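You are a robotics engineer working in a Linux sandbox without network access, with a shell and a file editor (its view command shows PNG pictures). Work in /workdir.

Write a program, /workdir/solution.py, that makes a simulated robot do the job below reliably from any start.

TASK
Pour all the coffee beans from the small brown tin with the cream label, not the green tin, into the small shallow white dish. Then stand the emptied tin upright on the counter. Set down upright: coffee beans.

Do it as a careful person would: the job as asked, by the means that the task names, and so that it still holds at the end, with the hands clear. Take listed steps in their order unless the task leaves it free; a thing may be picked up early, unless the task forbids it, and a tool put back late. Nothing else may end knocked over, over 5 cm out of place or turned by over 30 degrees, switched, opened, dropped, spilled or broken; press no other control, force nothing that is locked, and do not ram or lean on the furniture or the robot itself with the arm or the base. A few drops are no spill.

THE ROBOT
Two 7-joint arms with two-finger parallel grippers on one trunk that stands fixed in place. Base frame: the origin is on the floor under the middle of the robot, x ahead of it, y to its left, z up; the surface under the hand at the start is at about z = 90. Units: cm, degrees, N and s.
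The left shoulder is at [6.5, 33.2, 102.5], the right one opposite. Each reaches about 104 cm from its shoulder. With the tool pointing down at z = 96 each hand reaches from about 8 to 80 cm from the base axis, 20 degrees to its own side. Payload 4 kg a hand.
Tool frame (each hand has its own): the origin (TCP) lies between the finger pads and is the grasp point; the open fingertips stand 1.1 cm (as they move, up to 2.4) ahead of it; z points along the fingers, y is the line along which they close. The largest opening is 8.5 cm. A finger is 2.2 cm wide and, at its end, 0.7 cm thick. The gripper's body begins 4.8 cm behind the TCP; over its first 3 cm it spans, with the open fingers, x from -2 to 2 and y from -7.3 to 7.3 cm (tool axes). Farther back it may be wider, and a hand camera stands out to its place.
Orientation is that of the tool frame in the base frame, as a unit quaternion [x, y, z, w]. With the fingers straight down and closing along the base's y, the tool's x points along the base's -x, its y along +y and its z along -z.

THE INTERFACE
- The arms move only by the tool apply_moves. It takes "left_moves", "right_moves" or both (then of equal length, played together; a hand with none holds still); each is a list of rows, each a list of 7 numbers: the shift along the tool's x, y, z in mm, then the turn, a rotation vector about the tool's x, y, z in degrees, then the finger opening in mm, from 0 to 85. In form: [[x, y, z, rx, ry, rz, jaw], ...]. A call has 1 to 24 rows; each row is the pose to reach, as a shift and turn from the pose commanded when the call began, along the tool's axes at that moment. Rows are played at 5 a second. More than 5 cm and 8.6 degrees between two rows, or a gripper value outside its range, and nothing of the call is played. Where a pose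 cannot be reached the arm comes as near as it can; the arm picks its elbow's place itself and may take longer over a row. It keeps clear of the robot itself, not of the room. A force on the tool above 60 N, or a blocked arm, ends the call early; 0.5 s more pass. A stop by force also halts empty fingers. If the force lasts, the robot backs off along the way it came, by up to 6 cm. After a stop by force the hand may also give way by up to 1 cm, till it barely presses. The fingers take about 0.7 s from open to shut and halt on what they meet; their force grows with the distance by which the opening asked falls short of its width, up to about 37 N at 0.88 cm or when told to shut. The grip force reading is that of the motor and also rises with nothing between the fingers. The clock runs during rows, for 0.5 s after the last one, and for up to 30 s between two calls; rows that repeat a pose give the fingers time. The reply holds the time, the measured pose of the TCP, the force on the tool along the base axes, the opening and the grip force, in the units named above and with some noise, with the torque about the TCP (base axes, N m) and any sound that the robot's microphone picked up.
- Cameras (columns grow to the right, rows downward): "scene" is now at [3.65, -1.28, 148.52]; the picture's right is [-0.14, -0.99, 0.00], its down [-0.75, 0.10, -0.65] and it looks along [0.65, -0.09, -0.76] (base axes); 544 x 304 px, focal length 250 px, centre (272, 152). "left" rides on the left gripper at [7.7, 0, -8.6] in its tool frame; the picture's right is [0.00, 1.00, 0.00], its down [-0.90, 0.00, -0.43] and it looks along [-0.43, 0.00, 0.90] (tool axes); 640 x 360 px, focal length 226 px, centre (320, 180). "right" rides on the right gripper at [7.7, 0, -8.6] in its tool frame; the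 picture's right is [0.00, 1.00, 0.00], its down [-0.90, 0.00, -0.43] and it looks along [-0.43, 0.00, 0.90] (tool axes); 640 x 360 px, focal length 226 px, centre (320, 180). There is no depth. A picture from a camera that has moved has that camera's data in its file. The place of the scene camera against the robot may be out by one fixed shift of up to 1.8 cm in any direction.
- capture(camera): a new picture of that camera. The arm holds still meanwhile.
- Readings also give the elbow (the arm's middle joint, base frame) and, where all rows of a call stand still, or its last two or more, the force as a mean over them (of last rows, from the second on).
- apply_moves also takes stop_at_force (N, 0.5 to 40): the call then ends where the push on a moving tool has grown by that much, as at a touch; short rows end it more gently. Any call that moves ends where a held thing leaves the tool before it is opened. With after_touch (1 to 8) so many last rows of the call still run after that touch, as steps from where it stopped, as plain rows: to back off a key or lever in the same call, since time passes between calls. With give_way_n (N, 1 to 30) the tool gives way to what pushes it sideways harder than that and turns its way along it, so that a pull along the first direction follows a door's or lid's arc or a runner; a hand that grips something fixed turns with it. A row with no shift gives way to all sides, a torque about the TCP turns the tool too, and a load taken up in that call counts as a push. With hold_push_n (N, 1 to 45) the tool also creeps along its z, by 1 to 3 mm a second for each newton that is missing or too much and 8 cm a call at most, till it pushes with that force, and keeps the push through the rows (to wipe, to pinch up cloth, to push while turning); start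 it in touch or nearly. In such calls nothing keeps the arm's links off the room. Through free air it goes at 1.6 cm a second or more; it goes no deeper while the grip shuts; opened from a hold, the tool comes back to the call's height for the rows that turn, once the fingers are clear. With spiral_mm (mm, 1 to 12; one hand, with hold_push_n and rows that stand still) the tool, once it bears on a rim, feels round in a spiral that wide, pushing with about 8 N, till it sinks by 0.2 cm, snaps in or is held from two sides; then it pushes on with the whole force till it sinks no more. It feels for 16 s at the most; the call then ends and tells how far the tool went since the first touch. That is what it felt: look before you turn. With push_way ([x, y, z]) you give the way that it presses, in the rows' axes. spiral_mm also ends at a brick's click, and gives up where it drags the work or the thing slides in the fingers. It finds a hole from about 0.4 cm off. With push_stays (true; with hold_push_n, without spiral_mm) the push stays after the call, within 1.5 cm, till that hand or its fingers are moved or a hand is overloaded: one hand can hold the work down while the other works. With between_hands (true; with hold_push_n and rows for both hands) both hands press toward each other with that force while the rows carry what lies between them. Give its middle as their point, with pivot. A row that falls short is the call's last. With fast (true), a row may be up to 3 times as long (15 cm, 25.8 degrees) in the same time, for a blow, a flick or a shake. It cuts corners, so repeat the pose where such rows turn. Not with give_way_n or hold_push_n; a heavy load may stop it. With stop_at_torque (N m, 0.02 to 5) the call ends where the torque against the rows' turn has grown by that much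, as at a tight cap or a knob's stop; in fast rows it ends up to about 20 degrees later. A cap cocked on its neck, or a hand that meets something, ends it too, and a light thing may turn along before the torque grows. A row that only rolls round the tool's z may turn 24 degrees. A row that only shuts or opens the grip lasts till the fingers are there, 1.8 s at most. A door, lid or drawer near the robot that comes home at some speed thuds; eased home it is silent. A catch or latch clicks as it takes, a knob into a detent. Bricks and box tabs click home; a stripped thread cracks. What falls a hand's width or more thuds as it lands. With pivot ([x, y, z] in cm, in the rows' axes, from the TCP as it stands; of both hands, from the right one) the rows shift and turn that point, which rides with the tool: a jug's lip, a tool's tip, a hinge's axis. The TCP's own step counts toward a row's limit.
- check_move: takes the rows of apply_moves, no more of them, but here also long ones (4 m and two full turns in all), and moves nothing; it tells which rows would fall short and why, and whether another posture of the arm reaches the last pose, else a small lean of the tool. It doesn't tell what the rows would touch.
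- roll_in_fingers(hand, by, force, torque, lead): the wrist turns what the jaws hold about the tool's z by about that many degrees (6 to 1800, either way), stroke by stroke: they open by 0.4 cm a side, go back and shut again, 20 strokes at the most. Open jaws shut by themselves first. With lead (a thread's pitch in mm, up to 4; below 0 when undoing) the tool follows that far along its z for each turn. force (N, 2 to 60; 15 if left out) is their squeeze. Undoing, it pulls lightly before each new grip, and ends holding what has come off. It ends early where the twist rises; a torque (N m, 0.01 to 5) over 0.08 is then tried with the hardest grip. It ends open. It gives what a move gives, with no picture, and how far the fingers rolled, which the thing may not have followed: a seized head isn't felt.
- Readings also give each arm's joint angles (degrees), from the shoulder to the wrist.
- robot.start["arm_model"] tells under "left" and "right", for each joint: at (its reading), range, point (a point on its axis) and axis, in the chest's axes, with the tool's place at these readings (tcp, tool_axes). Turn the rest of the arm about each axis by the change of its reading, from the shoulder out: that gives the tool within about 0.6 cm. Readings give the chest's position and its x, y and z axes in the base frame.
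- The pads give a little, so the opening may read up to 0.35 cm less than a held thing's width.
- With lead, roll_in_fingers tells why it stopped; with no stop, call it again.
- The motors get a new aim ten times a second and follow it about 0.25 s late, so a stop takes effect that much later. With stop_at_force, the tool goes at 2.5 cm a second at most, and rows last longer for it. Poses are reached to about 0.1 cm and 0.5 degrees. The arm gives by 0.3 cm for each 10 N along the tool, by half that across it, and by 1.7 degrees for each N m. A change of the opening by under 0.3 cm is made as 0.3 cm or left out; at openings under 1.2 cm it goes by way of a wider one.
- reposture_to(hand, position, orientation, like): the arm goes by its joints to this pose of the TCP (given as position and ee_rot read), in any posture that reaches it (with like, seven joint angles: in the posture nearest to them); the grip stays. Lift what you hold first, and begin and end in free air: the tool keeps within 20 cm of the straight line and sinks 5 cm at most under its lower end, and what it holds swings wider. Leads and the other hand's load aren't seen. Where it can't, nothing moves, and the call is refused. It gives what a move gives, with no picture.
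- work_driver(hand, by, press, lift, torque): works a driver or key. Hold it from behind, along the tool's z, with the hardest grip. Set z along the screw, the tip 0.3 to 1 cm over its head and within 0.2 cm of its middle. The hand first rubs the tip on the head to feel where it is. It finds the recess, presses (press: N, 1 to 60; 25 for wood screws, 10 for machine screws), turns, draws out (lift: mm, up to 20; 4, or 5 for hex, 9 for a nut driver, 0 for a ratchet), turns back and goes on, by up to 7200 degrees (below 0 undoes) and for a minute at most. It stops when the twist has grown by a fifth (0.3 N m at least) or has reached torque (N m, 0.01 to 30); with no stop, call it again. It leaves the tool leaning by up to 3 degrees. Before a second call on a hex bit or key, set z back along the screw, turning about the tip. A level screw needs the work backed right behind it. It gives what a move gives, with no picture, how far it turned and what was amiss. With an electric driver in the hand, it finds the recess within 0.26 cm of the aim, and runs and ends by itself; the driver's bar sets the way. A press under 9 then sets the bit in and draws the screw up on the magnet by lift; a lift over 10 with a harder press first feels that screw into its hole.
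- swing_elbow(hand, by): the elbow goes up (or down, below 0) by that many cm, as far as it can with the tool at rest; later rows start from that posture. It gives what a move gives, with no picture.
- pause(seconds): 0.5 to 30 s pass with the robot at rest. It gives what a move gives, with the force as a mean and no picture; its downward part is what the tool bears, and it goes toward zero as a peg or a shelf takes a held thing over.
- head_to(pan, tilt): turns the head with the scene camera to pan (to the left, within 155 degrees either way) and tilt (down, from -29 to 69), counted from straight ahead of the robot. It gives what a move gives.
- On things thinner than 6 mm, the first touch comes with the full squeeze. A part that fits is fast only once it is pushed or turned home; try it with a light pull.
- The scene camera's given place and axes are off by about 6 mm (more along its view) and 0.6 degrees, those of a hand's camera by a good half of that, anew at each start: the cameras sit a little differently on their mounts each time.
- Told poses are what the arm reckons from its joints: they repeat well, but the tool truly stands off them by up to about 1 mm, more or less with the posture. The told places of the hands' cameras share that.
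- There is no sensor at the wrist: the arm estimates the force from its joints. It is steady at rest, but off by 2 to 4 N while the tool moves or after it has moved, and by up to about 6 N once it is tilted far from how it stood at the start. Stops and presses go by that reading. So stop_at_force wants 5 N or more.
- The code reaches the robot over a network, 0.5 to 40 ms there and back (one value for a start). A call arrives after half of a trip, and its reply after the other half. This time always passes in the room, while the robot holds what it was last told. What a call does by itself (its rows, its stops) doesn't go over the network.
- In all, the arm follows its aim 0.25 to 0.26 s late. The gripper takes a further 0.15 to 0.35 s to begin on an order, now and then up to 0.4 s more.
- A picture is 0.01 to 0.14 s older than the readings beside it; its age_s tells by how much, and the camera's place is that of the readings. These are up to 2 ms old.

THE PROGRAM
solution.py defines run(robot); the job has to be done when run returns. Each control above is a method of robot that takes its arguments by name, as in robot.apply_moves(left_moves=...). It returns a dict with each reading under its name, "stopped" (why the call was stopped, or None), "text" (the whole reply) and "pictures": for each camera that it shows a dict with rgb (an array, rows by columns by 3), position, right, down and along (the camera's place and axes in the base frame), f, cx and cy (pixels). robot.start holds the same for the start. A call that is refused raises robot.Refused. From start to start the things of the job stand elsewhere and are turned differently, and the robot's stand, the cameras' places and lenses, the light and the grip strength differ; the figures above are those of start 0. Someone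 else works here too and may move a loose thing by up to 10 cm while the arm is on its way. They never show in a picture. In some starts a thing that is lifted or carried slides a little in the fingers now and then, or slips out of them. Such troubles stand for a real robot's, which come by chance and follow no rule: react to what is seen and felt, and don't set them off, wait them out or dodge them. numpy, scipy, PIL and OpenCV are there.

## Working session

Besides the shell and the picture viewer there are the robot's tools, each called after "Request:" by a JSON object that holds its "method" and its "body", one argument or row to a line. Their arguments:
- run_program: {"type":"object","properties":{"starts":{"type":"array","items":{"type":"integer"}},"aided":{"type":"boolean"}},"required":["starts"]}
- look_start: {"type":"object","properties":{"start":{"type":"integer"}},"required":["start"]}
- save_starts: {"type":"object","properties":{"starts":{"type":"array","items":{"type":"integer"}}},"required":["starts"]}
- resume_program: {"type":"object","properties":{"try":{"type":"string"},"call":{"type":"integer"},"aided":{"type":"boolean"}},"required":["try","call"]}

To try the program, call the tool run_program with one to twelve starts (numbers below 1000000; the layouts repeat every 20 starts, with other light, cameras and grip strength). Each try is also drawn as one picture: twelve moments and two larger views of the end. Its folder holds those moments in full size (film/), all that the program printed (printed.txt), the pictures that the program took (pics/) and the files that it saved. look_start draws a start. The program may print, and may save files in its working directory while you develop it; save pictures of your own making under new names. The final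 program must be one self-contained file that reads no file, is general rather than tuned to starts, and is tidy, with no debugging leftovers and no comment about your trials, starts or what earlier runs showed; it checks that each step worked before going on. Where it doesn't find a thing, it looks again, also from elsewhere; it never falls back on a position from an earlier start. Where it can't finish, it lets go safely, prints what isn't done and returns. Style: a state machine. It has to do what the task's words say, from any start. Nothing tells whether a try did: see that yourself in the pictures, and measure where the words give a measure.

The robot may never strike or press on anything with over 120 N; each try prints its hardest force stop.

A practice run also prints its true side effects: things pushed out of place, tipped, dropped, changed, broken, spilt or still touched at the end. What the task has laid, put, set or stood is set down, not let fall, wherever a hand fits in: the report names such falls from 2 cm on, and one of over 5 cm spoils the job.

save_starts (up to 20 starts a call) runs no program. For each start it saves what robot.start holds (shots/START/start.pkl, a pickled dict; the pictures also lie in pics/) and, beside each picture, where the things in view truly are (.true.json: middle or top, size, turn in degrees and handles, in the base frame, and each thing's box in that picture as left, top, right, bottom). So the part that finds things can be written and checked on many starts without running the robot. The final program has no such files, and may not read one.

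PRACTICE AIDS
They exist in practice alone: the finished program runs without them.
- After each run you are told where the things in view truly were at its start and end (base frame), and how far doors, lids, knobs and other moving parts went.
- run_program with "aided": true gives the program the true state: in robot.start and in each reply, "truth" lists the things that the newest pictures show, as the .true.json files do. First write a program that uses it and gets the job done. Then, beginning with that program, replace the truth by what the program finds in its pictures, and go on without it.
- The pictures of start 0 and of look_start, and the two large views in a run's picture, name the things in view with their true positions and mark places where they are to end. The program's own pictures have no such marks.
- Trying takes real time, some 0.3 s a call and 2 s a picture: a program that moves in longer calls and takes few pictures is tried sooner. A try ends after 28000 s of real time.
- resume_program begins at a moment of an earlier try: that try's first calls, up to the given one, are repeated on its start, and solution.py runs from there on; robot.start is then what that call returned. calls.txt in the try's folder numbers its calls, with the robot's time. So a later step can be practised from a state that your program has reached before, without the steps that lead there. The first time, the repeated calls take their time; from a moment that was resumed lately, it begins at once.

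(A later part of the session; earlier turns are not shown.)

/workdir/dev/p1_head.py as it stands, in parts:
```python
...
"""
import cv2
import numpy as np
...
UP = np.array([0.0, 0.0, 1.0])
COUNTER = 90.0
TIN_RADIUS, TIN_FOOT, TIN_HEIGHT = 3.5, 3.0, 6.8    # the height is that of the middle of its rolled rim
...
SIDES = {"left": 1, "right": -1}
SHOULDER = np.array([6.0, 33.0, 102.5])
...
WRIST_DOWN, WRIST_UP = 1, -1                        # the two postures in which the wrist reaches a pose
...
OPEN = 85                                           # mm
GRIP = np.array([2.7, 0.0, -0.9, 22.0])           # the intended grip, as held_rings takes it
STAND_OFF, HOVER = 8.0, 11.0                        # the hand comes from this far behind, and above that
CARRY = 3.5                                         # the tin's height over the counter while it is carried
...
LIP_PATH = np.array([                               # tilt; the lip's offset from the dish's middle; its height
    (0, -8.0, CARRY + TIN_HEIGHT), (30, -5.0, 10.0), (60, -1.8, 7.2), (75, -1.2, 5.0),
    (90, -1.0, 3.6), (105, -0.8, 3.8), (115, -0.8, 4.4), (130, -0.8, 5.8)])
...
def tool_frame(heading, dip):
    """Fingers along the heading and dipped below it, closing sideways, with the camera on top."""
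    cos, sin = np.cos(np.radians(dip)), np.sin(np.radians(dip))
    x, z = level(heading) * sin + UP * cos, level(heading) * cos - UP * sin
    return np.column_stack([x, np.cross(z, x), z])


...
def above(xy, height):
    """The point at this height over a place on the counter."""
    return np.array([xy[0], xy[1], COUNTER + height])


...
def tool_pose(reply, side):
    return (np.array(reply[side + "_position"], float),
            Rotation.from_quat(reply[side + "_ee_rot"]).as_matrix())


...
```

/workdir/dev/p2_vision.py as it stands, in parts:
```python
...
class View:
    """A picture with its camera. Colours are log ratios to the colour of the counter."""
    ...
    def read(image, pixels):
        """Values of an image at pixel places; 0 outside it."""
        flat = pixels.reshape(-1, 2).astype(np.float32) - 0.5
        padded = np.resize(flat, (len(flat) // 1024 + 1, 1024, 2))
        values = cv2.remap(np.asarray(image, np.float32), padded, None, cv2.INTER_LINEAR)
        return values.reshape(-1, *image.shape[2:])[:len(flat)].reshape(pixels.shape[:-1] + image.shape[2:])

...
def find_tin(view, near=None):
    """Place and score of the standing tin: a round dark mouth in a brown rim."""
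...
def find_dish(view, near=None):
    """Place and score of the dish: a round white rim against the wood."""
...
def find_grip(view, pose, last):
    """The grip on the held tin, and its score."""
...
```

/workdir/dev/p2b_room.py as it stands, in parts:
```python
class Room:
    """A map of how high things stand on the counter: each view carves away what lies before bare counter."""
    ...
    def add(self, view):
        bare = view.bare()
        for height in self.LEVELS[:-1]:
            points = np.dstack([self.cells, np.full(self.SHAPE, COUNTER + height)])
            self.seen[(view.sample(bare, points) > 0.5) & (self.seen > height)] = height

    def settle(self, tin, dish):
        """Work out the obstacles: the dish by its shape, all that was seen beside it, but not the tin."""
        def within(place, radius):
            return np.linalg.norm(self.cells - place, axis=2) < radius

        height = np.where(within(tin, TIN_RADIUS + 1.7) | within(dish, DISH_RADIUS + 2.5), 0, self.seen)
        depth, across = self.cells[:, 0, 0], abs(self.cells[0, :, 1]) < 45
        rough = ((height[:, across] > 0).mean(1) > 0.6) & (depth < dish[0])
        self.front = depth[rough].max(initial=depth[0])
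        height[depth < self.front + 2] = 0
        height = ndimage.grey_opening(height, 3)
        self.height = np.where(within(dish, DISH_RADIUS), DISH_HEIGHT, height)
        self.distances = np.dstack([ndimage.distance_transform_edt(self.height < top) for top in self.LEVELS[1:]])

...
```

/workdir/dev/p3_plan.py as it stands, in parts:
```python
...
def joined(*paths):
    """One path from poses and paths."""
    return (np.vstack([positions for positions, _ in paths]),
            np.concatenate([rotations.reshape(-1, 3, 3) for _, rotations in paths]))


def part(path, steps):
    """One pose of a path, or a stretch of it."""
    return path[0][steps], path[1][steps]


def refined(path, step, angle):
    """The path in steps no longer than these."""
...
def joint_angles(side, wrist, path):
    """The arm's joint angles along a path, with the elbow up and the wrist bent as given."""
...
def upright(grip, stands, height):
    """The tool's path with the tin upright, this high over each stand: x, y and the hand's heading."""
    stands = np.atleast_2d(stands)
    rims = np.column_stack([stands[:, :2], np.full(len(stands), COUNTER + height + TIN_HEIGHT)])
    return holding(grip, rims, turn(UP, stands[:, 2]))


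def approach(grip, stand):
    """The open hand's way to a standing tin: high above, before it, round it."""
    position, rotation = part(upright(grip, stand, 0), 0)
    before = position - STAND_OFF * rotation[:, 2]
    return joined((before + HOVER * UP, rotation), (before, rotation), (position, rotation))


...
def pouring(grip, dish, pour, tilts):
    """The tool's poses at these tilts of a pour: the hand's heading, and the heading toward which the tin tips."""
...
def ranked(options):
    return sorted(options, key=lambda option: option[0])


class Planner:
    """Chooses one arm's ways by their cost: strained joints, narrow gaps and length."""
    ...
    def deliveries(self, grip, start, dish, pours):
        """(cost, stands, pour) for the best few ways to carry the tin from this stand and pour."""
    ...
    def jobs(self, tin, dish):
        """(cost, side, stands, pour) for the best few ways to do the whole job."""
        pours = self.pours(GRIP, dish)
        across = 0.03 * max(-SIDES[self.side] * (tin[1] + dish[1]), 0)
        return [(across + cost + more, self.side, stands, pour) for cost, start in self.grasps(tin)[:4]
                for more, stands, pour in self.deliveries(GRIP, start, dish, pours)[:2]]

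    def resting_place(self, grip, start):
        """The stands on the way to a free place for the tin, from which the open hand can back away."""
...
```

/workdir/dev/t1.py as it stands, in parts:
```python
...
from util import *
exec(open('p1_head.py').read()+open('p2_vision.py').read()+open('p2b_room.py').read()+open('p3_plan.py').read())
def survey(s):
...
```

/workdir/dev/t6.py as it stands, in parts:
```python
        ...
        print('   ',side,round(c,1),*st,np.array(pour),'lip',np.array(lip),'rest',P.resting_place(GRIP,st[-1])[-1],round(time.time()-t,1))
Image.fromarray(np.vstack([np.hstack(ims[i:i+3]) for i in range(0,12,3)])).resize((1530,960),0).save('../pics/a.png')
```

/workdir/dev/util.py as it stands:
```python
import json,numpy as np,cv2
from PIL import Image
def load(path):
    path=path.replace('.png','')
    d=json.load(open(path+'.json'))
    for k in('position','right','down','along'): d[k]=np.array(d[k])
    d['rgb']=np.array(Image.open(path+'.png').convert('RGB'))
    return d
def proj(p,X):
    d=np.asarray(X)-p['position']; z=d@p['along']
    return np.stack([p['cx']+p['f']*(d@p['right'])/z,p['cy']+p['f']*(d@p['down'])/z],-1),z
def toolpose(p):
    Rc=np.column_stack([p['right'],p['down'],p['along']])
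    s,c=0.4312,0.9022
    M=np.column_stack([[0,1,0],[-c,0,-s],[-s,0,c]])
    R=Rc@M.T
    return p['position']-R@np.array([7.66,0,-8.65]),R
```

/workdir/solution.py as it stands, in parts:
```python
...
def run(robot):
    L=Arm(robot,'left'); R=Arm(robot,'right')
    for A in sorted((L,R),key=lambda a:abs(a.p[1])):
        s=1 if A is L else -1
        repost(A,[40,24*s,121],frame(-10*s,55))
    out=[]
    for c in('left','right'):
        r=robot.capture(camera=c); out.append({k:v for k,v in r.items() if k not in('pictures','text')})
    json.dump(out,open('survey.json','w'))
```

View /workdir/pics/a.png

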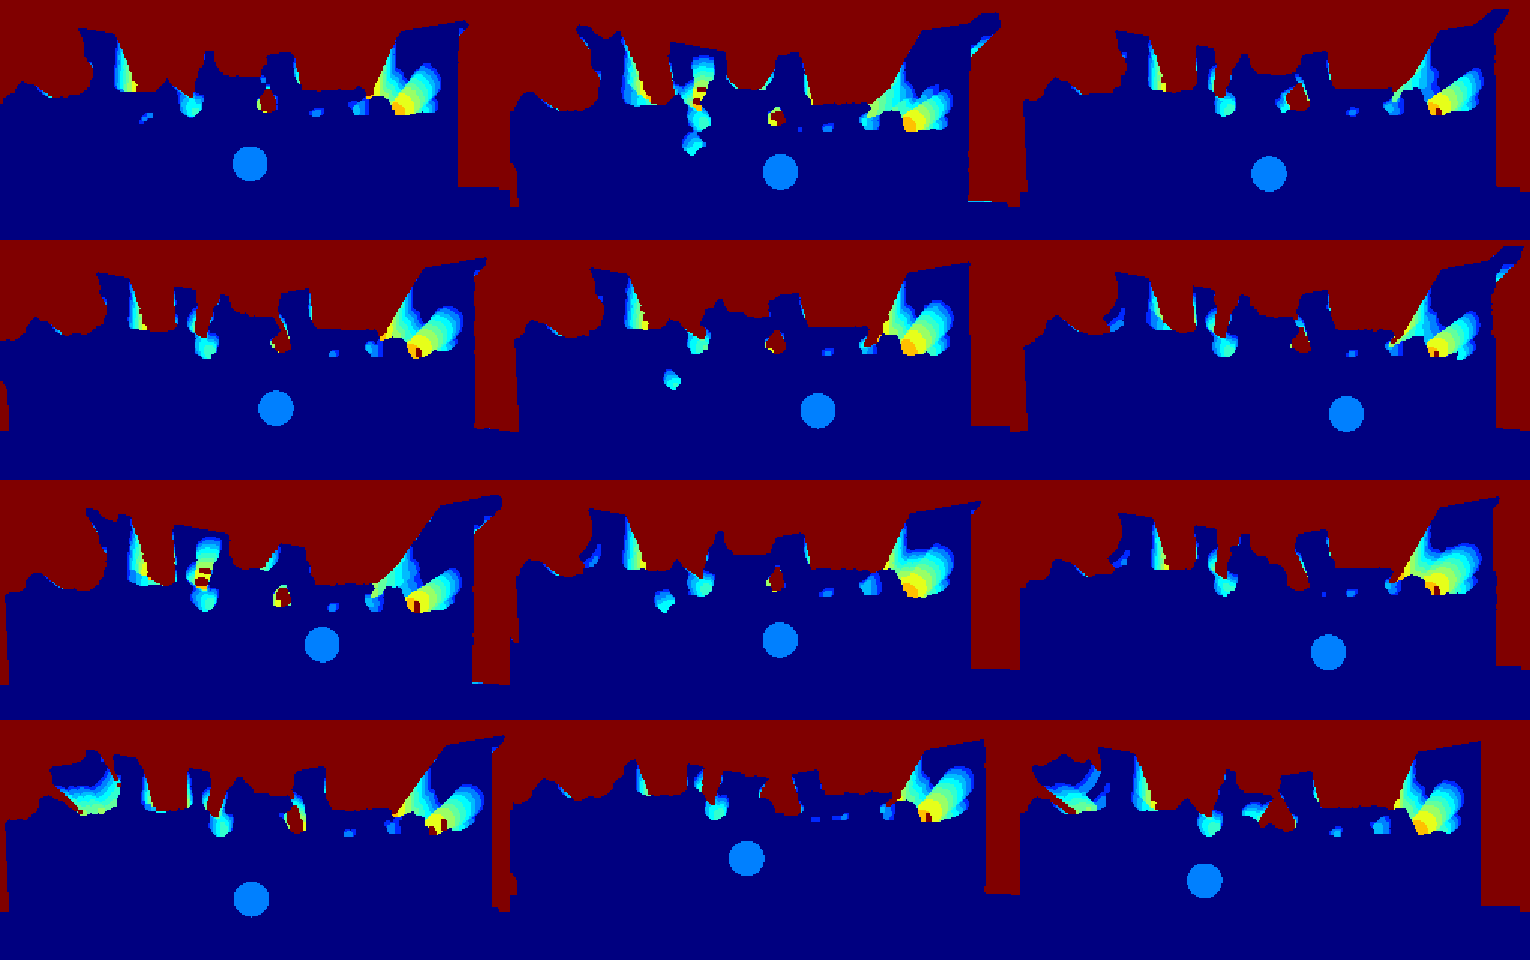

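```bash
cd /workdir/dev; python3 - <<'EOF'
s=open('p2b_room.py').read()
s=s.replace('''        height = ndimage.grey_opening(height, 3)
''','''        margin = ndimage.iterate_structure(ndimage.generate_binary_structure(2, 1), 2)
        height = ndimage.grey_dilation(ndimage.grey_opening(height, 3), footprint=margin)
''')
open('p2b_room.py','w').write(s)
EOF
cat > p4_job.py <<'EOF'


# ---------------------------------------------------------------- moving

class Body:
    """The robot's arms and cameras, with its newest readings."""

    def __init__(self, robot):
        self.robot, self.readings = robot, robot.start
        self.jaw = dict.fromkeys(SIDES, OPEN)

    def pose(self, side):
        return tool_pose(self.readings, side)

    def width(self, side):
        return self.readings[side + "_width"]

    def look(self, camera):
        return View(self.robot.capture(camera=camera)["pictures"][camera], self.readings)

    def rows(self, side, path):
        position, rotation = self.pose(side)
        turns = Rotation.from_matrix(rotation.T @ path[1]).as_rotvec(degrees=True)
        rows = np.column_stack([10 * (path[0] - position) @ rotation, turns, np.full(len(turns), self.jaw[side])])
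        return {side + "_moves": rows.tolist()}

    def arrived(self, side, pose):
        position, rotation = self.pose(side)
        return (not self.readings["stopped"] and np.linalg.norm(position - pose[0]) < 0.8
                and Rotation.from_matrix(rotation.T @ pose[1]).magnitude() < np.radians(4))

    def can_follow(self, side, path):
        path = refined(joined(self.pose(side), path), 3, 8)
        steps = np.linspace(0, len(path[0]) - 1, 25).round().astype(int)[1:]
        return "every row is in reach" in self.robot.check_move(**self.rows(side, part(path, steps)))["text"]

    def follow(self, side, path, step=2.0, angle=5.0, **options):
        """Move along a path, or to a pose, by at most `step` and `angle` a row; True if the hand got there."""
        path = refined(joined(self.pose(side), path), step, angle)
        for first in range(1, len(path[0]), 24):
            stretch = part(path, slice(first, first + 24))
            self.readings = self.robot.apply_moves(**self.rows(side, stretch), **options)
            if not self.arrived(side, part(stretch, -1)):
                return False
        return True

    def shift(self, side, offset, **options):
        position, rotation = self.pose(side)
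        return self.follow(side, (position + offset, rotation), **options)

    def swing(self, side, wrist, pose):
        """Move the empty hand through free air to a pose, with the elbow up; True if it got there."""
        try:
            self.readings = self.robot.reposture_to(
                hand=side, position=pose[0].tolist(), orientation=Rotation.from_matrix(pose[1]).as_quat().tolist(),
                like=joint_angles(side, wrist, pose)[0].clip(-170, 170).tolist())
        except self.robot.Refused:
            return False
        return self.arrived(side, pose)

    def set_jaw(self, side, opening):
        self.jaw[side] = opening
        self.readings = self.robot.apply_moves(**{side + "_moves": [[0, 0, 0, 0, 0, 0, opening]] * 3})


# ---------------------------------------------------------------- the job

class Job:
    """The state machine. Each state is a method that returns the next state, or None at the end."""

    LOOKOUTS = ((41, 24, 121, -10, 50), (46, 36, 122, -25, 55), (36, 16, 126, 0, 50))    # for the left hand
    PARKED = (36, 56, 122, -35, 55)
    TILTS = (35, 60, 80, 100, 110, 120, 130)
    VISITS = 12

    def __init__(self, robot):
        self.body, self.room = Body(robot), Room()
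        self.tin = self.dish = None
        self.side = self.stands = self.pour_way = None
        self.options = []
        self.grip, self.bias = GRIP, np.zeros(4)
        self.tilt, self.searches, self.regrips = 0, 0, 0
        self.emptied, self.trouble = False, None

    def run(self):
        for side in SIDES:
            self.room.add(View(self.body.readings["pictures"][side], self.body.readings))
        state, visits = self.survey, Counter()
        while state:
            visits[state.__name__] += 1
            try:
                state = state() if visits[state.__name__] <= self.VISITS else self.fail("a step kept failing")
            except self.body.robot.Refused as refusal:
                state = self.fail(f"a move was refused ({refusal})")

    # ------------------------------------------------ finding the tin and the dish

    def survey(self):
        """Look over the counter with both hands, each time from another place."""
        lookout = self.LOOKOUTS[self.searches % len(self.LOOKOUTS)]
        self.searches += 1
        for side in sorted(SIDES, key=lambda side: abs(self.body.pose(side)[0][1])):
            self.body.swing(side, WRIST_DOWN, mirrored(side, lookout))
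        views = [self.body.look(side) for side in SIDES]
        for view in views:
            self.room.add(view)
        self.tin = surest(find_tin(view) for view in views)
        if not self.emptied:
            self.dish = surest(find_dish(view) for view in views)
        if self.tin is not None and self.dish is not None:
            return self.inspect
        if self.searches % len(self.LOOKOUTS):
            return self.survey
        return self.fail("the tin or the dish can't be found")

    def inspect(self):
        """Look down on the tin from close by, to be sure of it and to see the gaps round it."""
        side = "left" if self.tin[1] > -8 else "right"
        self.body.swing(other(side), WRIST_DOWN, mirrored(other(side), self.PARKED))
        over = np.array([max(self.tin[0] - 10, 40), self.tin[1], COUNTER + 21])
        heading = np.degrees(np.arctan2(self.tin[1] - SIDES[side] * SHOULDER[1], self.tin[0]))
        if not self.body.swing(side, WRIST_DOWN, (over, tool_frame(heading, 60))):
            return self.survey
        self.side = side
        return self.plan if self.look_at_tin() is not None else self.survey

    def plan(self):
        """Choose the arm, the grasp and the way to pour."""
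        self.room.settle(self.tin, self.dish)
        self.options = ranked(job for side in SIDES for job in Planner(self.room, side).jobs(self.tin, self.dish))[:6]
        return self.get_ready

    # ------------------------------------------------ taking the tin

    def get_ready(self):
        """Park the idle arm, bring the other over its starting point, and check that it can reach all the way."""
        if not self.options:
            return self.fail("there is no way to reach the tin and the dish")
        _, self.side, self.stands, self.pour_way = self.options.pop(0)
        idle, way_in = other(self.side), approach(GRIP, self.stands[0])
        parked = mirrored(idle, self.PARKED)
        if not (self.body.arrived(idle, parked) or self.body.swing(idle, WRIST_DOWN, parked)):
            return self.get_ready
        if not self.body.swing(self.side, WRIST_UP, part(way_in, 0)):
            return self.get_ready
        whole = joined(way_in, upright(GRIP, self.stands, CARRY), pouring(GRIP, self.dish, self.pour_way, LIP_PATH[:, 0]))
        return self.reach if self.body.can_follow(self.side, whole) else self.get_ready

    def reach(self):
        """Bring the open fingers round the tin, and look for it again before each leg."""
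        heading = self.stands[0, 2]
        for leg, leeway in ((1, 2.0), (2, 1.5), (None, 0.8)):
            moved = self.look_at_tin()
            if moved is None or moved > leeway:
                return self.withdraw
            if leg:
                pose = part(approach(GRIP, np.append(self.tin, heading)), leg)
                if not self.body.follow(self.side, pose, stop_at_force=12):
                    return self.withdraw
        return self.grasp

    def withdraw(self):
        """Take the open hand back and up, to look again."""
        self.back_off()
        return self.survey

    def grasp(self):
        """Close the fingers, and learn how the camera sees the tin in a grip that is known."""
        self.body.set_jaw(self.side, 0)
        if not self.holds():
            return self.let_go
        position, rotation = pose = self.body.pose(self.side)
        self.grip = np.append((above(self.tin, TIN_HEIGHT) - position) @ rotation * [1, 0, 1], GRIP[3])
        seen, score = find_grip(self.body.look(self.side), pose, self.grip)
        self.bias = (seen - self.grip).clip(-1.0, 1.0) * [1, 1, 1, 4] if score > 0.4 else np.zeros(4)
        return self.lift

    # ------------------------------------------------ carrying and pouring

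    def lift(self):
        """Raise the tin a little, and choose the way to the dish as things stand now."""
        self.body.follow(self.side, upright(self.grip, self.stand(), CARRY), step=1.0)
        if not self.watch():
            return self.let_go
        if self.badly_held():
            return self.set_down
        self.room.settle(self.tin, self.dish)
        planner = Planner(self.room, self.side)
        pours = planner.pours(self.grip, self.dish)
        for _, self.stands, self.pour_way in planner.deliveries(self.grip, self.stand(), self.dish, pours):
            tipping = pouring(self.grip, self.dish, self.pour_way, LIP_PATH[:, 0])
            if self.body.can_follow(self.side, joined(upright(self.grip, self.stands, CARRY), tipping)):
                return self.carry
        return self.set_down

    def carry(self):
        """Take the tin to the side of the dish, a stretch at a time."""
        dish = self.dish
        for stand in stretches(self.stands):
            arrived = self.body.follow(self.side, upright(self.grip, stand, CARRY))
            if not self.watch():
                return self.let_go
            if self.badly_held():
                return self.set_down
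            if not arrived or np.linalg.norm(self.dish - dish) > 2:
                return self.lift
        return self.pour

    def pour(self):
        """Tip the tin by stages, with its lip low over the middle of the dish."""
        for tilt in self.TILTS:
            dish = self.dish
            arrived = self.tip_to(tilt)
            if not self.watch():
                return self.let_go
            if not arrived or np.linalg.norm(self.dish - dish) > 3 or (tilt < 80 and self.badly_held()):
                self.tip_to(0, dish)
                return self.lift
        return self.check_empty

    def check_empty(self):
        self.emptied = True
        self.body.look(self.side)
        self.body.look(other(self.side))
        self.tip_to(60)
        self.watch()
        self.tip_to(0)
        return self.set_down if self.watch() else self.let_go

    # ------------------------------------------------ standing the tin on the counter

    def set_down(self):
        """Take the tin to a free place and lower it till it stands."""
        self.room.settle(self.tin, self.dish)
        stands = Planner(self.room, self.side).resting_place(self.grip, self.stand())
        self.body.follow(self.side, upright(self.grip, stands, CARRY))
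        if not self.watch():
            return self.let_go
        self.body.follow(self.side, upright(self.grip, stands[-1], 1.5))
        self.body.follow(self.side, upright(self.grip, stands[-1], -2.0), step=0.2, stop_at_force=7)
        if not self.body.readings["stopped"]:
            return self.set_down
        self.tin = self.stand()[:2]
        return self.let_go

    def let_go(self):
        self.body.set_jaw(self.side, OPEN)
        self.back_off()
        return self.verify

    def verify(self):
        """See that the tin stands; take it again if it still holds beans."""
        if self.trouble:
            return self.fail(self.trouble)
        if self.look_at_tin() is None:
            return self.survey
        if not self.emptied:
            self.regrips += 1
            return self.plan
        print("The beans are in the dish and the tin stands on the counter.")
        return None

    def fail(self, trouble):
        print(f"Not done: {trouble}.")
        return None

    # ------------------------------------------------ helpers

    def holds(self):
        return self.body.jaw[self.side] == 0 and abs(self.body.width(self.side) - 2 * TIN_RADIUS + 0.4) < 0.7

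    def badly_held(self):
        """Whether the tin has slid so far that it is better set down and taken again."""
        slid = abs(self.grip - GRIP)
        return self.regrips < 3 and (slid[0] > 1.7 or slid[2] > 1.5 or slid[3] > 20)

    def stand(self):
        """Where the upright tin is in the hand, and the hand's heading."""
        position, rotation = self.body.pose(self.side)
        rim = position + rotation @ self.grip[:3]
        return np.append(rim[:2], np.degrees(np.arctan2(rotation[1, 2], rotation[0, 2])))

    def look_at_tin(self):
        """Find the standing tin again with the working hand; how far it is from where it was, or None."""
        view = self.body.look(self.side)
        self.room.add(view)
        self.look_at_dish(view)
        tin = surest([find_tin(view, self.tin)])
        if tin is None:
            return None
        moved, self.tin = np.linalg.norm(tin - self.tin), tin
        return moved

    def look_at_dish(self, view):
        dish = surest([find_dish(view, self.dish)])
        if dish is not None:
            self.dish = dish

    def watch(self):
        """See how the tin sits in the fingers and where the dish is; False if the tin is lost."""
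        if not self.holds():
            return False
        view = self.body.look(self.side)
        seen, score = find_grip(view, self.body.pose(self.side), self.grip + self.bias)
        if score > 0.4 and (abs(seen - self.bias - self.grip) > [0.3, 0.3, 0.4, 7]).any():
            self.grip = seen - self.bias
        self.look_at_dish(view)
        return True

    def tip_to(self, tilt, dish=None):
        """Tip the tin along the path of the pour, slowly while beans may run."""
        slow = tilt > max(self.tilt, 60)
        tilts = np.linspace(self.tilt, tilt, int(abs(tilt - self.tilt) / 4) + 2)[1:]
        path = pouring(self.grip, self.dish if dish is None else dish, self.pour_way, tilts)
        self.tilt = tilt
        return self.body.follow(self.side, path, *((0.4, 1.2) if slow else (1.5, 4.5)))

    def back_off(self):
        """Draw the open hand back from the tin, then up."""
        position, rotation = self.body.pose(self.side)
        ahead = (np.append(self.tin, position[2]) - position) @ rotation[:, 2]
        if position[2] < COUNTER + 13:
            self.body.shift(self.side, -np.clip(STAND_OFF - ahead, 0, STAND_OFF) * rotation[:, 2], step=1.5)
        self.body.shift(self.side, max(COUNTER + 18 - self.body.pose(self.side)[0][2], 0) * UP)


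def other(side):
    return "right" if side == "left" else "left"


def mirrored(side, place):
    """A pose (x, y, z, heading, dip) that is given for the left hand, for either hand."""
    x, y, z, heading, dip = place
    return np.array([x, SIDES[side] * y, z], float), tool_frame(SIDES[side] * heading, dip)


def surest(findings):
    """The place of the finding with the best score, or None if it isn't sure."""
    place, score = max(findings, key=lambda finding: finding[1])
    return place if score > 0.75 else None


def stretches(stands, length=12):
    """Stands along a route, no more than this far apart."""
    for start, end in zip(stands, stands[1:]):
        yield from np.linspace(start, end, int(np.linalg.norm(end[:2] - start[:2]) / length) + 2)[1:]


def run(robot):
    Job(robot).run()
EOF
sed -i 's/^import cv2$/from collections import Counter\n\nimport cv2/' p1_head.py
cat > addon.py <<'EOF'


# ======== development logging only ========
import functools as _ft, traceback as _tb, pickle as _pk
np.set_printoptions(precision=2, suppress=True, linewidth=220)
_L = open('log.txt', 'w'); _T = {}; _J = []; _N = [0]
def _log(*a): print(*a, file=_L, flush=True)
class _Spy:
    def __init__(s, r): s.r = r; s.start = r.start; s.Refused = r.Refused; s.note(r.start)
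    def note(s, r):
        for t in r.get('truth') or []: _T[t['name']] = t
    def __getattr__(s, n):
        f = getattr(s.r, n)
        def g(**k):
            _N[0] += 1
            try: r = f(**k)
            except s.Refused as e: _log('   REFUSED', n, str(e)[:200]); raise
            s.note(r)
            if n == 'check_move':
                if 'every row' not in r['text']: _log('   check:', r['text'][:300])
            elif n == 'capture':
                _log(f'  #{_N[0]} look', k['camera'], *[f"{m[:4]} {_T[m]['centre']} t{_T[m]['tilt']}" for m in ('coffee bean cup', 'butter dish') if m in _T])
            elif n in ('apply_moves', 'reposture_to'):
                h = k.get('hand') or ('left' if 'left_moves' in k else 'right')
                ex = [l for l in r['text'].split('\n') if not l.startswith(('left_', 'right_', 'chest', 'head', 'time'))]
                _log(f'  #{_N[0]}', n[:3], h[0], r['time_s'], r[h + '_position'], 'F', np.round(r[h + '_contact_force']).astype(int), 'w', r[h + '_width'], 'q', np.round(r[h + '_joint angles']).astype(int), r['stopped'] or '', *ex)
            return r
        return g
def _wrap(name):
    f = globals()[name]
    def g(*a):
        o = f(*a); _log('     ', name, o[0], round(o[1], 2)); return o
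    globals()[name] = g
for _n in ('find_tin', 'find_dish', 'find_grip'): _wrap(_n)
def _state(name):
    f = getattr(Job, name)
    @_ft.wraps(f)
    def g(self, *a):
        _log('==', name, *a); _J.append(name); o = f(self, *a)
        if name in ('get_ready', 'lift'): _log('   plan', self.side, *self.stands, np.array(self.pour_way))
        if name in ('grasp',): _log('   grip', self.grip, 'bias', self.bias)
        if name == 'plan': _log('   costs', [(round(o[0], 1), o[1][0]) for o in self.options]); np.save('room.npy', self.room.height.astype('float16'))
        return o
    setattr(Job, name, g)
for _n, _f in list(vars(Job).items()):
    if callable(_f) and _n in 'survey inspect plan get_ready reach withdraw grasp lift carry pour check_empty set_down let_go verify fail right shake'.split(): _state(_n)
_look = Body.look
def _look2(self, camera):
    v = _look(self, camera)
    j = _JOB[0]
    _pk.dump({'readings': {k: x for k, x in self.readings.items() if k not in ('pictures', 'arm_model')}, 'truth': dict(_T), 'state': _J[-1], 'side': j.side, 'tilt': j.tilt, 'grip': j.grip, 'bias': j.bias, 'dish': j.dish, 'tin': j.tin}, open(f'look_{_N[0]:03d}_{camera}.pkl', 'wb'))
    return v
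Body.look = _look2
_JOB = []
def run(robot):
    try:
        _JOB.append(Job(_Spy(robot))); _JOB[0].run()
    except Exception:
        _log(_tb.format_exc()); print(_tb.format_exc()[-600:])
    print(' '.join(n[:5] for n in _J))
EOF
cat > build.sh <<'EOF'
#!/bin/bash
cd /workdir/dev
cat p1_head.py <(printf '\n\n') p2_vision.py p2b_room.py p3_plan.py p4_job.py > final.py
if [ "$1" = final ]; then cp final.py ../solution.py; else cat final.py addon.py > ../solution.py; fi
python3 -m py_compile ../solution.py && rm -rf ../__pycache__; wc -l final.py
EOF
chmod +x build.sh; ./build.sh
```

```text
829 final.py
```

Request:
{"method": "run_program", "body": {
  "starts": [0,2],
  "aided": true
}}

```text
start 0: the program ran to its end; ended at 99 s after 52 calls; force stops 0; side effects: none; picture: runs/008_start0/film.png
truly, at the start (base frame, cm): coffee bean cup middle [60.4, 32.8, 93.5], turned 156.0 degrees; butter dish middle [50.1, 1.4, 91.2], turned 177.0 degrees; main counter top [72.5, 50.0, 90.0], turned 180.0 degrees; ground coffee tin middle [70.0, -4.0, 94.0], turned -90.0 degrees; teaspoon middle [67.0, -17.0, 90.4], turned -176.0 degrees; coffee filter basket middle [82.8, -23.0, 112.7], turned -90.0 degrees; coffee mill crank middle [89.0, -1.5, 111.1], turned to 0.0 degrees (shut 0.0, open 360.0); orange half middle [69.5, 21.5, 91.7], turned 180.0 degrees; coffee carafe middle [80.6, -23.0, 100.0], turned 180.0 degrees
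truly, at the end (base frame, cm): coffee bean cup middle [58.0, 12.8, 93.5], turned 162.0 degrees; butter dish middle [50.1, 1.4, 91.2], turned 177.0 degrees; main counter top [72.5, 50.0, 90.0], turned 180.0 degrees; orange half middle [69.5, 21.5, 91.7], turned 180.0 degrees; orange half middle [77.6, 23.8, 91.7], turned 180.0 degrees; ground coffee tin middle [70.0, -4.0, 94.0], turned -90.0 degrees; orange half middle [85.5, 20.5, 91.7], turned 180.0 degrees; juice glass middle [85.0, 39.0, 95.4], turned 180.0 degrees; grounds cup middle [88.5, 5.0, 94.6], turned -90.0 degrees; citrus press middle [85.5, 39.0, 100.2], turned -90.0 degrees; coffee mill middle [90.0, 5.0, 105.2], turned -90.0 degrees; coffee mill crank middle [89.0, -1.5, 111.1], turned to 0.0 degrees (shut 0.0, open 360.0); coffee mug middle [68.1, -51.2, 94.8], turned -140.0 degrees; teaspoon middle [67.0, -17.0, 90.4], turned -176.0 degrees
truly, parts that move: coffee mill crank turns from 0 (shut) to 360 (open) degrees: 0 at the start, 0 to 0 on the way, 0 at the end; waffle iron switch turns from -8 (shut) to 8 (open) degrees: -8 at the start, -8 to -8 on the way, -8 at the end; waffle iron lid turns from 0 (shut) to 100 (open) degrees: -0 at the start, -0 to -0 on the way, -0 at the end; junk drawer slides from 0 (shut) to 421 (open) mm: 0 at the start, 0 to 0 on the way, 0 at the end; citrus press lever turns from 0 (shut) to 100 (open) degrees: 100 at the start, 100 to 100 on the way, 100 at the end; tea drawer slides from 0 (shut) to 421 (open) mm: 0 at the start, 0 to 0 on the way, 0 at the end
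The beans are in the dish and the tin stands on the counter.
surve inspe plan get_r reach grasp lift carry pour check set_d let_g verif

start 2: the program ran to its end; ended at 423 s after 168 calls; force stops 0; side effects: none; picture: runs/008_start2/film.png
truly, at the start (base frame, cm): coffee bean cup middle [65.6, 2.5, 93.5], turned -143.0 degrees; butter dish middle [46.7, 1.8, 91.2], turned -13.0 degrees; main counter top [72.5, 45.0, 90.0], turned 180.0 degrees; ground coffee tin middle [70.0, -9.0, 94.0], turned -90.0 degrees; orange half middle [69.5, 16.5, 91.7], turned 180.0 degrees; teaspoon middle [67.0, -22.0, 90.4], turned -176.0 degrees
truly, at the end (base frame, cm): coffee bean cup middle [65.6, 2.5, 93.5], turned -143.0 degrees; butter dish middle [46.7, 1.8, 91.2], turned -13.0 degrees; orange half middle [69.5, 16.5, 91.7], turned 180.0 degrees; ground coffee tin middle [70.0, -9.0, 94.0], turned -90.0 degrees; orange half middle [77.6, 18.8, 91.7], turned 180.0 degrees; orange half middle [85.5, 15.5, 91.7], turned 180.0 degrees; coffee mill crank middle [89.0, -6.5, 111.1], turned to 0.0 degrees (shut 0.0, open 360.0); grounds cup middle [88.5, 0.0, 94.6], turned -90.0 degrees; coffee mill middle [90.0, 0.0, 105.2], turned -90.0 degrees; teaspoon middle [67.0, -22.0, 90.4], turned -176.0 degrees; tea drawer middle [65.3, -13.9, 74.5], slid to 0.0 (shut 0.0, open 42.1); juice glass middle [85.0, 34.0, 95.4], turned 180.0 degrees; citrus press middle [85.5, 34.0, 100.2], turned -90.0 degrees; coffee filter basket middle [82.8, -28.0, 112.7], turned -90.0 degrees; coffee carafe middle [80.6, -28.0, 100.0], turned 180.0 degrees; coffee mug middle [68.1, -56.2, 94.8], turned -140.0 degrees
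truly, parts that move: coffee mill crank turns from 0 (shut) to 360 (open) degrees: 0 at the start, 0 to 0 on the way, 0 at the end; tea drawer slides from 0 (shut) to 421 (open) mm: 0 at the start, 0 to 0 on the way, 0 at the end; coffee maker switch turns from -8 (shut) to 8 (open) degrees: -8 at the start, -8 to -8 on the way, -8 at the end
Not done: a step kept failing.
surve inspe plan get_r reach withd surve inspe plan get_r reach withd surve inspe plan get_r reach withd surve inspe plan get_r reach withd surve inspe plan get_r reach withd surve inspe plan get_r reach withd surve inspe plan get_r reach withd surve inspe plan get_r reach withd surve inspe plan get_r reach withd surve inspe plan get_r reach withd surve inspe plan get_r reach withd surve inspe plan get_r reach withd fail
```

```bash
cd /workdir/runs; cat 008_start0/log.txt | cut -c1-200; head -32 008_start2/log.txt | cut -c1-200; ls 008_start0 008_start0/pics | tr '\n' ' '
```

```text
== survey
  #1 rep r 8.6 [41.0, -24.01, 121.08] F [1 0 0] w 8.53 q [ 19 -21   0 105   7  56 -11] 
  #2 rep l 17.4 [41.0, 23.99, 121.0] F [1 0 0] w 8.53 q [ 19 -21   0 105   7  56 -11] 
  #3 look left coff [60.4, 32.8, 93.5] t0 butt [50.1, 1.4, 91.2] t0
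  #4 look right coff [60.4, 32.8, 93.5] t0 butt [50.1, 1.4, 91.2] t0
      find_tin [60.49 32.6 ] 1.0
      find_tin [61.08 32.49] 0.97
      find_dish [49.99  1.69] 0.96
      find_dish [50.28  1.14] 0.99
== inspect
  #5 rep r 24.3 [36.0, -55.99, 122.01] F [0 1 3] w 8.53 q [-60   7   6  77 -36 101  96] 
  #6 rep l 26.0 [50.45, 32.61, 110.94] F [ 1 -1  1] w 8.53 q [  3  -2   2 105   0  48   0] 
  #7 look left coff [60.4, 32.8, 93.5] t0 butt [50.1, 1.4, 91.2] t0
      find_dish [50.08  2.14] 1.0
      find_tin [60.18 32.66] 1.0
== plan
   costs [(np.float64(1.6), 'l'), (np.float64(1.6), 'l'), (np.float64(1.7), 'l'), (np.float64(1.7), 'l'), (np.float64(2.4), 'l'), (np.float64(2.4), 'l')]
== get_ready
  #8 rep l 35.9 [57.56, 39.82, 107.99] F [2 0 0] w 8.53 q [-39  39   0  81 118 -94 -55] 
   plan left [ 60.18  32.66 -70.  ] [ 58.82  21.8  -70.  ] [ 57.47  10.95 -70.  ] [ -70. -130.]
== reach
  #10 look left coff [60.4, 32.8, 93.5] t0 butt [50.1, 1.4, 91.2] t0
      find_dish [50.41  2.05] 0.93
      find_tin [60.51 32.48] 1.0
  #11 app l 41.0 [57.9, 39.58, 96.87] F [2 0 2] w 8.53 q [-38  48   1  86 118 -88 -43]  left joints allow a turn about the tool's z of: [260.0, -140.0]
  #12 look left coff [60.4, 32.8, 93.5] t0 butt [50.1, 1.4, 91.2] t0
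      find_dish [50.68  2.81] 0.94
      find_tin [60.5  32.83] 1.0
  #13 app l 44.7 [60.46, 32.96, 93.99] F [1 2 1] w 8.53 q [-32  50  -1  90 113 -79 -40]  left joints allow a turn about the tool's z of: [260.0, -140.0]
  #14 look left coff [60.4, 32.8, 93.5] t0 butt [50.1, 1.4, 91.2] t0
      find_dish [50.86  2.74] 0.93
      find_tin [60.08 33.04] 0.99
== grasp
  #15 app l 46.9 [60.44, 32.99, 94.04] F [1 2 1] w 6.64 q [-32  50  -1  91 113 -79 -40]  left joints allow a turn about the tool's z of: [260.0, -140.0]
  #16 look left coff [60.6, 32.8, 93.5] t0 butt [50.1, 1.4, 91.2] t0
      find_grip [ 2.21  0.04  0.55 18.  ] 0.57
   grip [ 2.49  0.   -1.2  22.  ] bias [-0.28  0.04  1.   -4.  ]
== lift
  #17 app l 48.5 [60.43, 32.99, 97.48] F [ 1  1 -2] w 6.64 q [-32  46  -1  90 114 -81 -43]  left joints allow a turn about the tool's z of: [260.0, -130.0]
  #18 look left coff [60.6, 32.8, 97.0] t0 butt [50.1, 1.4, 91.2] t0
      find_grip [ 2.34 -0.16 -0.02 25.  ] 0.61
      find_dish [50.66  2.28] 0.96
   plan left [ 60.36  33.15 -69.72] [ 59.21  22.12 -69.86] [ 58.05  11.08 -70.  ] [ -70. -130.]
== carry
  #20 app l 50.9 [59.25, 21.95, 97.56] F [2 2 0] w 6.64 q [-24  41  -5 102 106 -70 -40]  left joints allow a turn about the tool's z of: [260.0, -130.0]
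  #21 look left coff [59.4, 21.7, 97.0] t0 butt [50.1, 1.4, 91.2] t0
      find_grip [ 2.02  0.02  0.31 29.5 ] 0.61
      find_dish [50.65  1.85] 0.81
  #22 app l 52.9 [57.82, 11.74, 98.01] F [2 2 0] w 6.64 q [ -8  32  -6 106 106 -53 -52]  left joints allow a turn about the tool's z of: [280.0, -120.0]
  #23 look left coff [57.9, 11.6, 97.4] t11 butt [50.1, 1.4, 91.2] t0
      find_grip [ 1.84 -0.02  0.36 24.  ] 0.57
      find_dish [48.39  4.35] 0.56
== pour
  #24 app l 55.6 [55.92, 9.08, 99.88] F [ 2  1 -1] w 6.64 q [  9  16  -8 117 104 -17 -41]  left joints allow a turn about the tool's z of: [280.0, -140.0]
  #25 look left coff [56.3, 9.2, 99.3] t42 butt [50.1, 1.4, 91.2] t0
      find_grip [ 2.4  -0.14 -0.28 16.5 ] 0.65
      find_dish [50.6   1.65] 1.0
  #26 app l 58.4 [54.48, 6.2, 98.47] F [2 0 0] w 6.56 q [ 28  18   6 128  31 -24  44]  left joints allow a turn about the tool's z of: [210.0, -360.0]
  #27 look left coff [55.0, 6.3, 98.0] t60 butt [50.1, 1.4, 91.2] t0
      find_grip [ 2.26 -0.09  0.02 20.  ] 0.61
      find_dish [50.59  1.45] 0.95
  #28 app l 62.8 [53.68, 4.86, 97.33] F [ 2  1 -1] w 6.56 q [ 63  23  32 133  -5 -30  79]  left joints allow a turn about the tool's z of: [220.0, -360.0]
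  #29 look left coff [54.2, 5.0, 97.0] t80 butt [50.1, 1.4, 91.2] t0
      find_grip [ 2.38 -0.19 -0.02 28.  ] 0.66
      find_dish [51.85  1.99] 0.64
  #30 app l 68.9 [52.26, 4.36, 97.64] F [ 2  1 -1] w 6.56 q [ 96  42  55 130 -49 -30 105]  left joints allow a turn about the tool's z of: [0.0, -310.0]
  #31 app l 70.0 [52.03, 4.09, 97.69] F [ 3  0 -2] w 6.56 q [ 95  43  52 130 -56 -34 112]  left joints allow a turn about the tool's z of: [0.0, -310.0]
  #32 look left coff [52.6, 4.4, 97.6] t106 butt [50.1, 1.4, 91.2] t0
      find_grip [ 2.33 -0.24 -0.1  24.  ] 0.63
      find_dish [55.31  3.3 ] 0.21
  #33 app l 72.7 [51.54, 3.52, 98.44] F [ 2  0 -2] w 6.56 q [ 94  46  45 129 -65 -44 123]  left joints allow a turn about the tool's z of: [0.0, -310.0]
  #34 look left coff [52.1, 3.8, 98.5] t115 butt [50.1, 1.4, 91.2] t0
      find_grip [ 2.03 -0.15  0.11 23.5 ] 0.57
      find_dish [47.13  8.41] 0.27
  #35 app l 75.5 [51.15, 2.55, 99.14] F [ 3  1 -2] w 6.56 q [ 94  47  42 130 -62 -50 127]  left joints allow a turn about the tool's z of: [0.0, -320.0]
  #36 look left coff [51.7, 2.8, 99.2] t123 butt [50.1, 1.4, 91.2] t0
      find_grip [ 2.26 -0.19  0.04 31.  ] 0.6
      find_dish [51.01  0.94] 0.29
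  #37 app l 79.4 [50.34, 2.32, 100.29] F [ 1  1 -3] w 6.56 q [ 94  56  37 124 -77 -63 137]  left joints allow a turn about the tool's z of: [10.0, -320.0]
  #38 look left coff [50.9, 2.6, 100.5] t136 butt [50.1, 1.4, 91.2] t0
      find_grip [ 2.26 -0.19  0.04 26.  ] 0.52
      find_dish [59.16  5.85] 0.53
== check_empty
  #39 look left coff [50.9, 2.6, 100.5] t136 butt [50.1, 1.4, 91.2] t0
  #40 look right coff [50.9, 2.6, 100.5] t136 butt [50.1, 1.4, 91.2] t0
  #41 app l 84.0 [53.85, 6.4, 99.04] F [ 2  1 -2] w 6.56 q [ 56  16  23 125 -46 -11 108]  left joints allow a turn about the tool's z of: [200.0, -320.0]
  #42 look left coff [54.3, 6.6, 98.6] t67 butt [50.1, 1.4, 91.2] t0
      find_grip [ 2.46 -0.17 -0.15 24.5 ] 0.63
      find_dish [50.55  1.54] 0.99
  #43 app l 88.1 [57.46, 10.96, 97.67] F [1 1 0] w 6.43 q [-39  47 -60 106 -27  24  91]  left joints allow a turn about the tool's z of: [170.0, -300.0]
  #44 look left coff [57.8, 10.3, 98.0] t13 butt [50.1, 1.4, 91.2] t0
      find_grip [ 3.22 -0.1  -0.02 20.  ] 0.62
      find_dish [50.46  1.93] 0.48
== set_down
  #45 app l 90.2 [57.75, 13.3, 96.61] F [2 0 1] w 6.43 q [-49  63 -70 108 -24  19 102]  left joints allow a turn about the tool's z of: [160.0, -320.0]
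  #46 look left coff [58.0, 12.7, 97.1] t2 butt [50.1, 1.4, 91.2] t0
      find_grip [ 3.41 -0.12 -0.22 17.  ] 0.63
      find_dish [48.7   9.99] 0.52
  #47 app l 91.3 [57.69, 13.31, 94.76] F [ 3  1 -1] w 6.43 q [-49  65 -69 109 -24  18 102]  left joints allow a turn about the tool's z of: [160.0, -320.0]
  #48 app l 94.0 [57.72, 13.34, 93.1] F [2 2 3] w 6.43 q [-48  67 -68 110 -23  16 104] stopped in row 11 (left hand): the force on the tool changed by as much as was asked; the commanded pose now lies
== let_go
  #49 app l 95.7 [57.72, 13.34, 93.1] F [2 1 2] w 8.53 q [-48  67 -68 110 -23  16 104]  left joints allow a turn about the tool's z of: [160.0, -320.0]
  #50 app l 97.5 [55.32, 19.74, 96.22] F [2 1 2] w 8.53 q [-59  62 -70 110 -21  26 102]  left joints allow a turn about the tool's z of: [150.0, -320.0]
  #51 app l 99.2 [55.27, 19.73, 107.97] F [2 2 1] w 8.53 q [-62  48 -75 104 -26  38  92]  left joints allow a turn about the tool's z of: [160.0, -300.0]
== verify
  #52 look left coff [58.0, 12.8, 93.5] t0 butt [50.1, 1.4, 91.2] t0
      find_dish [50.39  1.5 ] 0.97
      find_tin [58.06 12.61] 1.0
== survey
  #1 rep r 8.7 [40.97, -24.03, 121.02] F [ 4 -2 -2] w 8.52 q [ 19 -21   0 105   7  56 -11] 
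  #2 rep l 17.2 [40.99, 23.99, 120.97] F [-2  0  0] w 8.52 q [ 19 -21   0 106   7  56 -11] 
  #3 look left coff [65.6, 2.5, 93.5] t0 butt [46.7, 1.8, 91.2] t0
  #4 look right coff [65.6, 2.5, 93.5] t0 butt [46.7, 1.8, 91.2] t0
      find_tin [65.98  2.96] 0.9
      find_tin [65.39  2.75] 0.99
      find_dish [47.08  2.35] 1.0
      find_dish [46.11  1.76] 0.98
== inspect
  #5 rep r 24.0 [36.0, -56.0, 121.99] F [ 3 -3 -2] w 8.52 q [-60   7   6  77 -36 101  96] 
  #6 rep l 26.3 [55.37, 2.73, 110.91] F [-2  1  0] w 8.52 q [ 33  16  -1  83   6  51 -12] 
  #7 look left coff [65.6, 2.5, 93.5] t0 butt [46.7, 1.8, 91.2] t0
      find_dish [47.28  1.85] 1.0
      find_tin [65.95  2.71] 1.0
== plan
   costs [(np.float64(3.0), 'l'), (np.float64(3.1), 'l'), (np.float64(3.1), 'l'), (np.float64(3.1), 'l'), (np.float64(3.1), 'l'), (np.float64(3.1), 'l')]
== get_ready
  #8 rep l 32.3 [58.84, 5.32, 107.97] F [0 0 0] w 8.52 q [ 35  15   1 124 -28 -29  19] 
   plan left [ 65.95   2.71 -20.  ] [ 62.34   2.78 -59.45] [  58.73    2.85 -100.  ] [-100. -175.]
== reach
  #10 look left coff [65.6, 2.5, 93.5] t0 butt [46.7, 1.8, 91.2] t0
      find_dish [61.28 -3.96] 0.09
      find_tin [66.14  2.65] 1.0
  #11 app l 37.3 [58.97, 5.26, 96.99] F [0 0 2] w 8.52 q [ 32  31  -2 131 -18 -51   8]  left joints allow a turn about the tool's z of: [340.0, -310.0]
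  #12 look left coff [65.6, 2.5, 93.5] t0 butt [46.7, 1.8, 91.2] t0
      find_dish [58.51 -7.49] 0.04
      find_tin [65.94  2.81] 0.7
== withdraw
  #13 app l 38.1 [58.12, 5.5, 97.32] F [0 0 0] w 8.52 q [ 33  30  -3 132 -18 -51   8]  left joints allow a turn about the tool's z of: [340.0, -300.0]
  #14 app l 40.0 [58.14, 5.49, 108.01] F [-1  0  1] w 8.52 q [ 36  14   2 125 -28 -29  20]  left joints allow a turn about the tool's z of: [320.0, -290.0]
== survey
008_start0: calls.txt film film.png log.txt look_003_left.pkl look_004_right.pkl look_007_left.pkl look_010_left.pkl look_012_left.pkl look_014_left.pkl look_016_left.pkl look_018_left.pkl look_021_left.pkl look_023_left.pkl look_025_left.pkl look_027_left.pkl look_029_left.pkl look_032_left.pkl look_034_left.pkl look_036_left.pkl look_038_left.pkl look_039_left.pkl look_040_right.pkl look_042_left.pkl look_044_left.pkl look_046_left.pkl look_052_left.pkl pics printed.txt room.npy solution.py  008_start0/pics: 000_left.json 000_left.png 000_right.json 000_right.png 000_scene.json 000_scene.png 005_left.json 005_left.png 006_right.json 006_right.png 010_left.json 010_left.png 014_left.json 014_left.png 017_left.json 017_left.png 019_left.json 019_left.png 022_left.json 022_left.png 024_left.json 024_left.png 027_left.json 027_left.png 030_left.json 030_left.png 032_left.json 032_left.png 035_left.json 035_left.png 037_left.json 037_left.png 041_left.json 041_left.png 043_left.json 043_left.png 046_left.json 046_left.png 048_left.json 048_left.png 049_left.json 049_left.png 050_right.json 050_right.png 053_left.json 053_left.png 055_left.json 055_left.png 058_left.json 058_left.png 065_left.json 065_left.png 
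```

View /workdir/runs/008_start0/film.png

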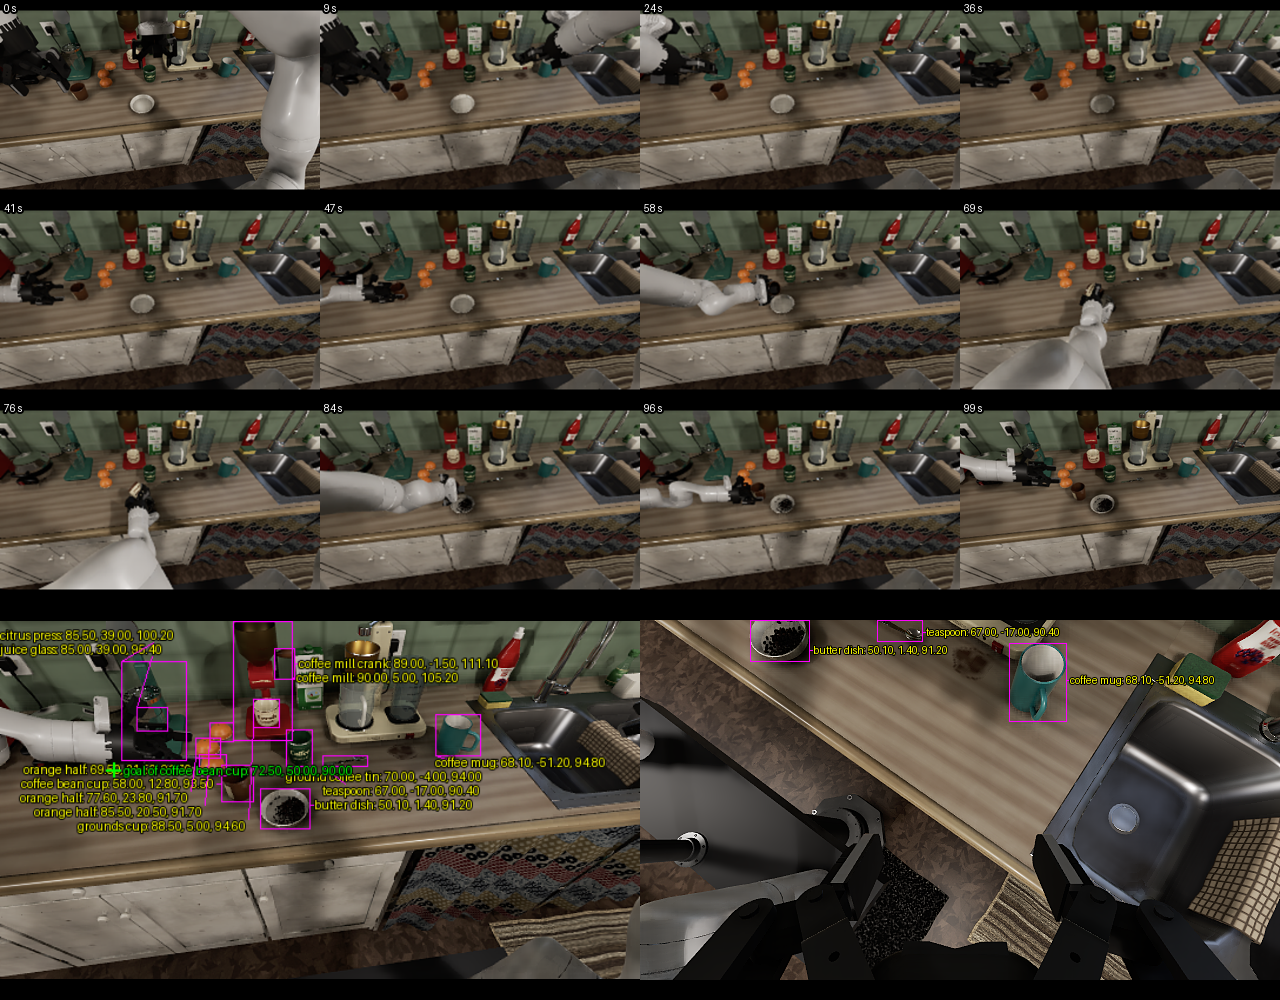

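```bash
cd /workdir/dev; cat > lk.py <<'EOF'
import glob,json,sys,pickle,time,re
from util import *
exec(open('final.py').read())
np.set_printoptions(precision=2,suppress=True,linewidth=200)
def looks(run):
    ps=sorted(glob.glob(f'../runs/{run}/look_*.pkl')); fs=sorted(glob.glob(f'../runs/{run}/pics/*.png'))[3:]
    out=[]
    for p,f in zip(ps,fs):
        d=pickle.load(open(p,'rb')); d['file']=f; d['n']=int(re.search(r'look_(\d+)',p)[1]); d['cam']=f[:-4].split('_')[-1]; d['run']=run; out.append(d)
    return out
def view(d): return View(load(d['file']),d['readings'])
def true_grip(d):
    t=d['truth']['coffee bean cup']; pos,R=tool_pose(d['readings'],d['side'])
    return (np.array(t['centre'])-pos)@R, t['tilt']
def show(ims,cols,out='../pics/a.png'):
    ims=list(ims); ims+=[ims[0]*0]*(-len(ims)%cols)
    Image.fromarray(np.vstack([np.hstack(ims[i:i+cols]) for i in range(0,len(ims),cols)])).save(out)
def gam(v,g=0.6): return np.ascontiguousarray((255*(v.rgb/255)**g).astype('uint8'))
def label(im,t): cv2.putText(im,t,(4,14),0,0.5,(255,255,0),1); return im
EOF
python3 - <<'EOF'
from lk import *
L=[d for d in looks('008_start0') if d['n'] in(12,16,21,23,27,29,32,34,36,38,42,44)]+[d for d in looks('008_start2') if d['n'] in(7,10,12)]
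show([label(gam(view(d)),f"{d['n']} {d['state']} {d['tilt']}") for d in L],3)
EOF
```

```text
(no output)
```

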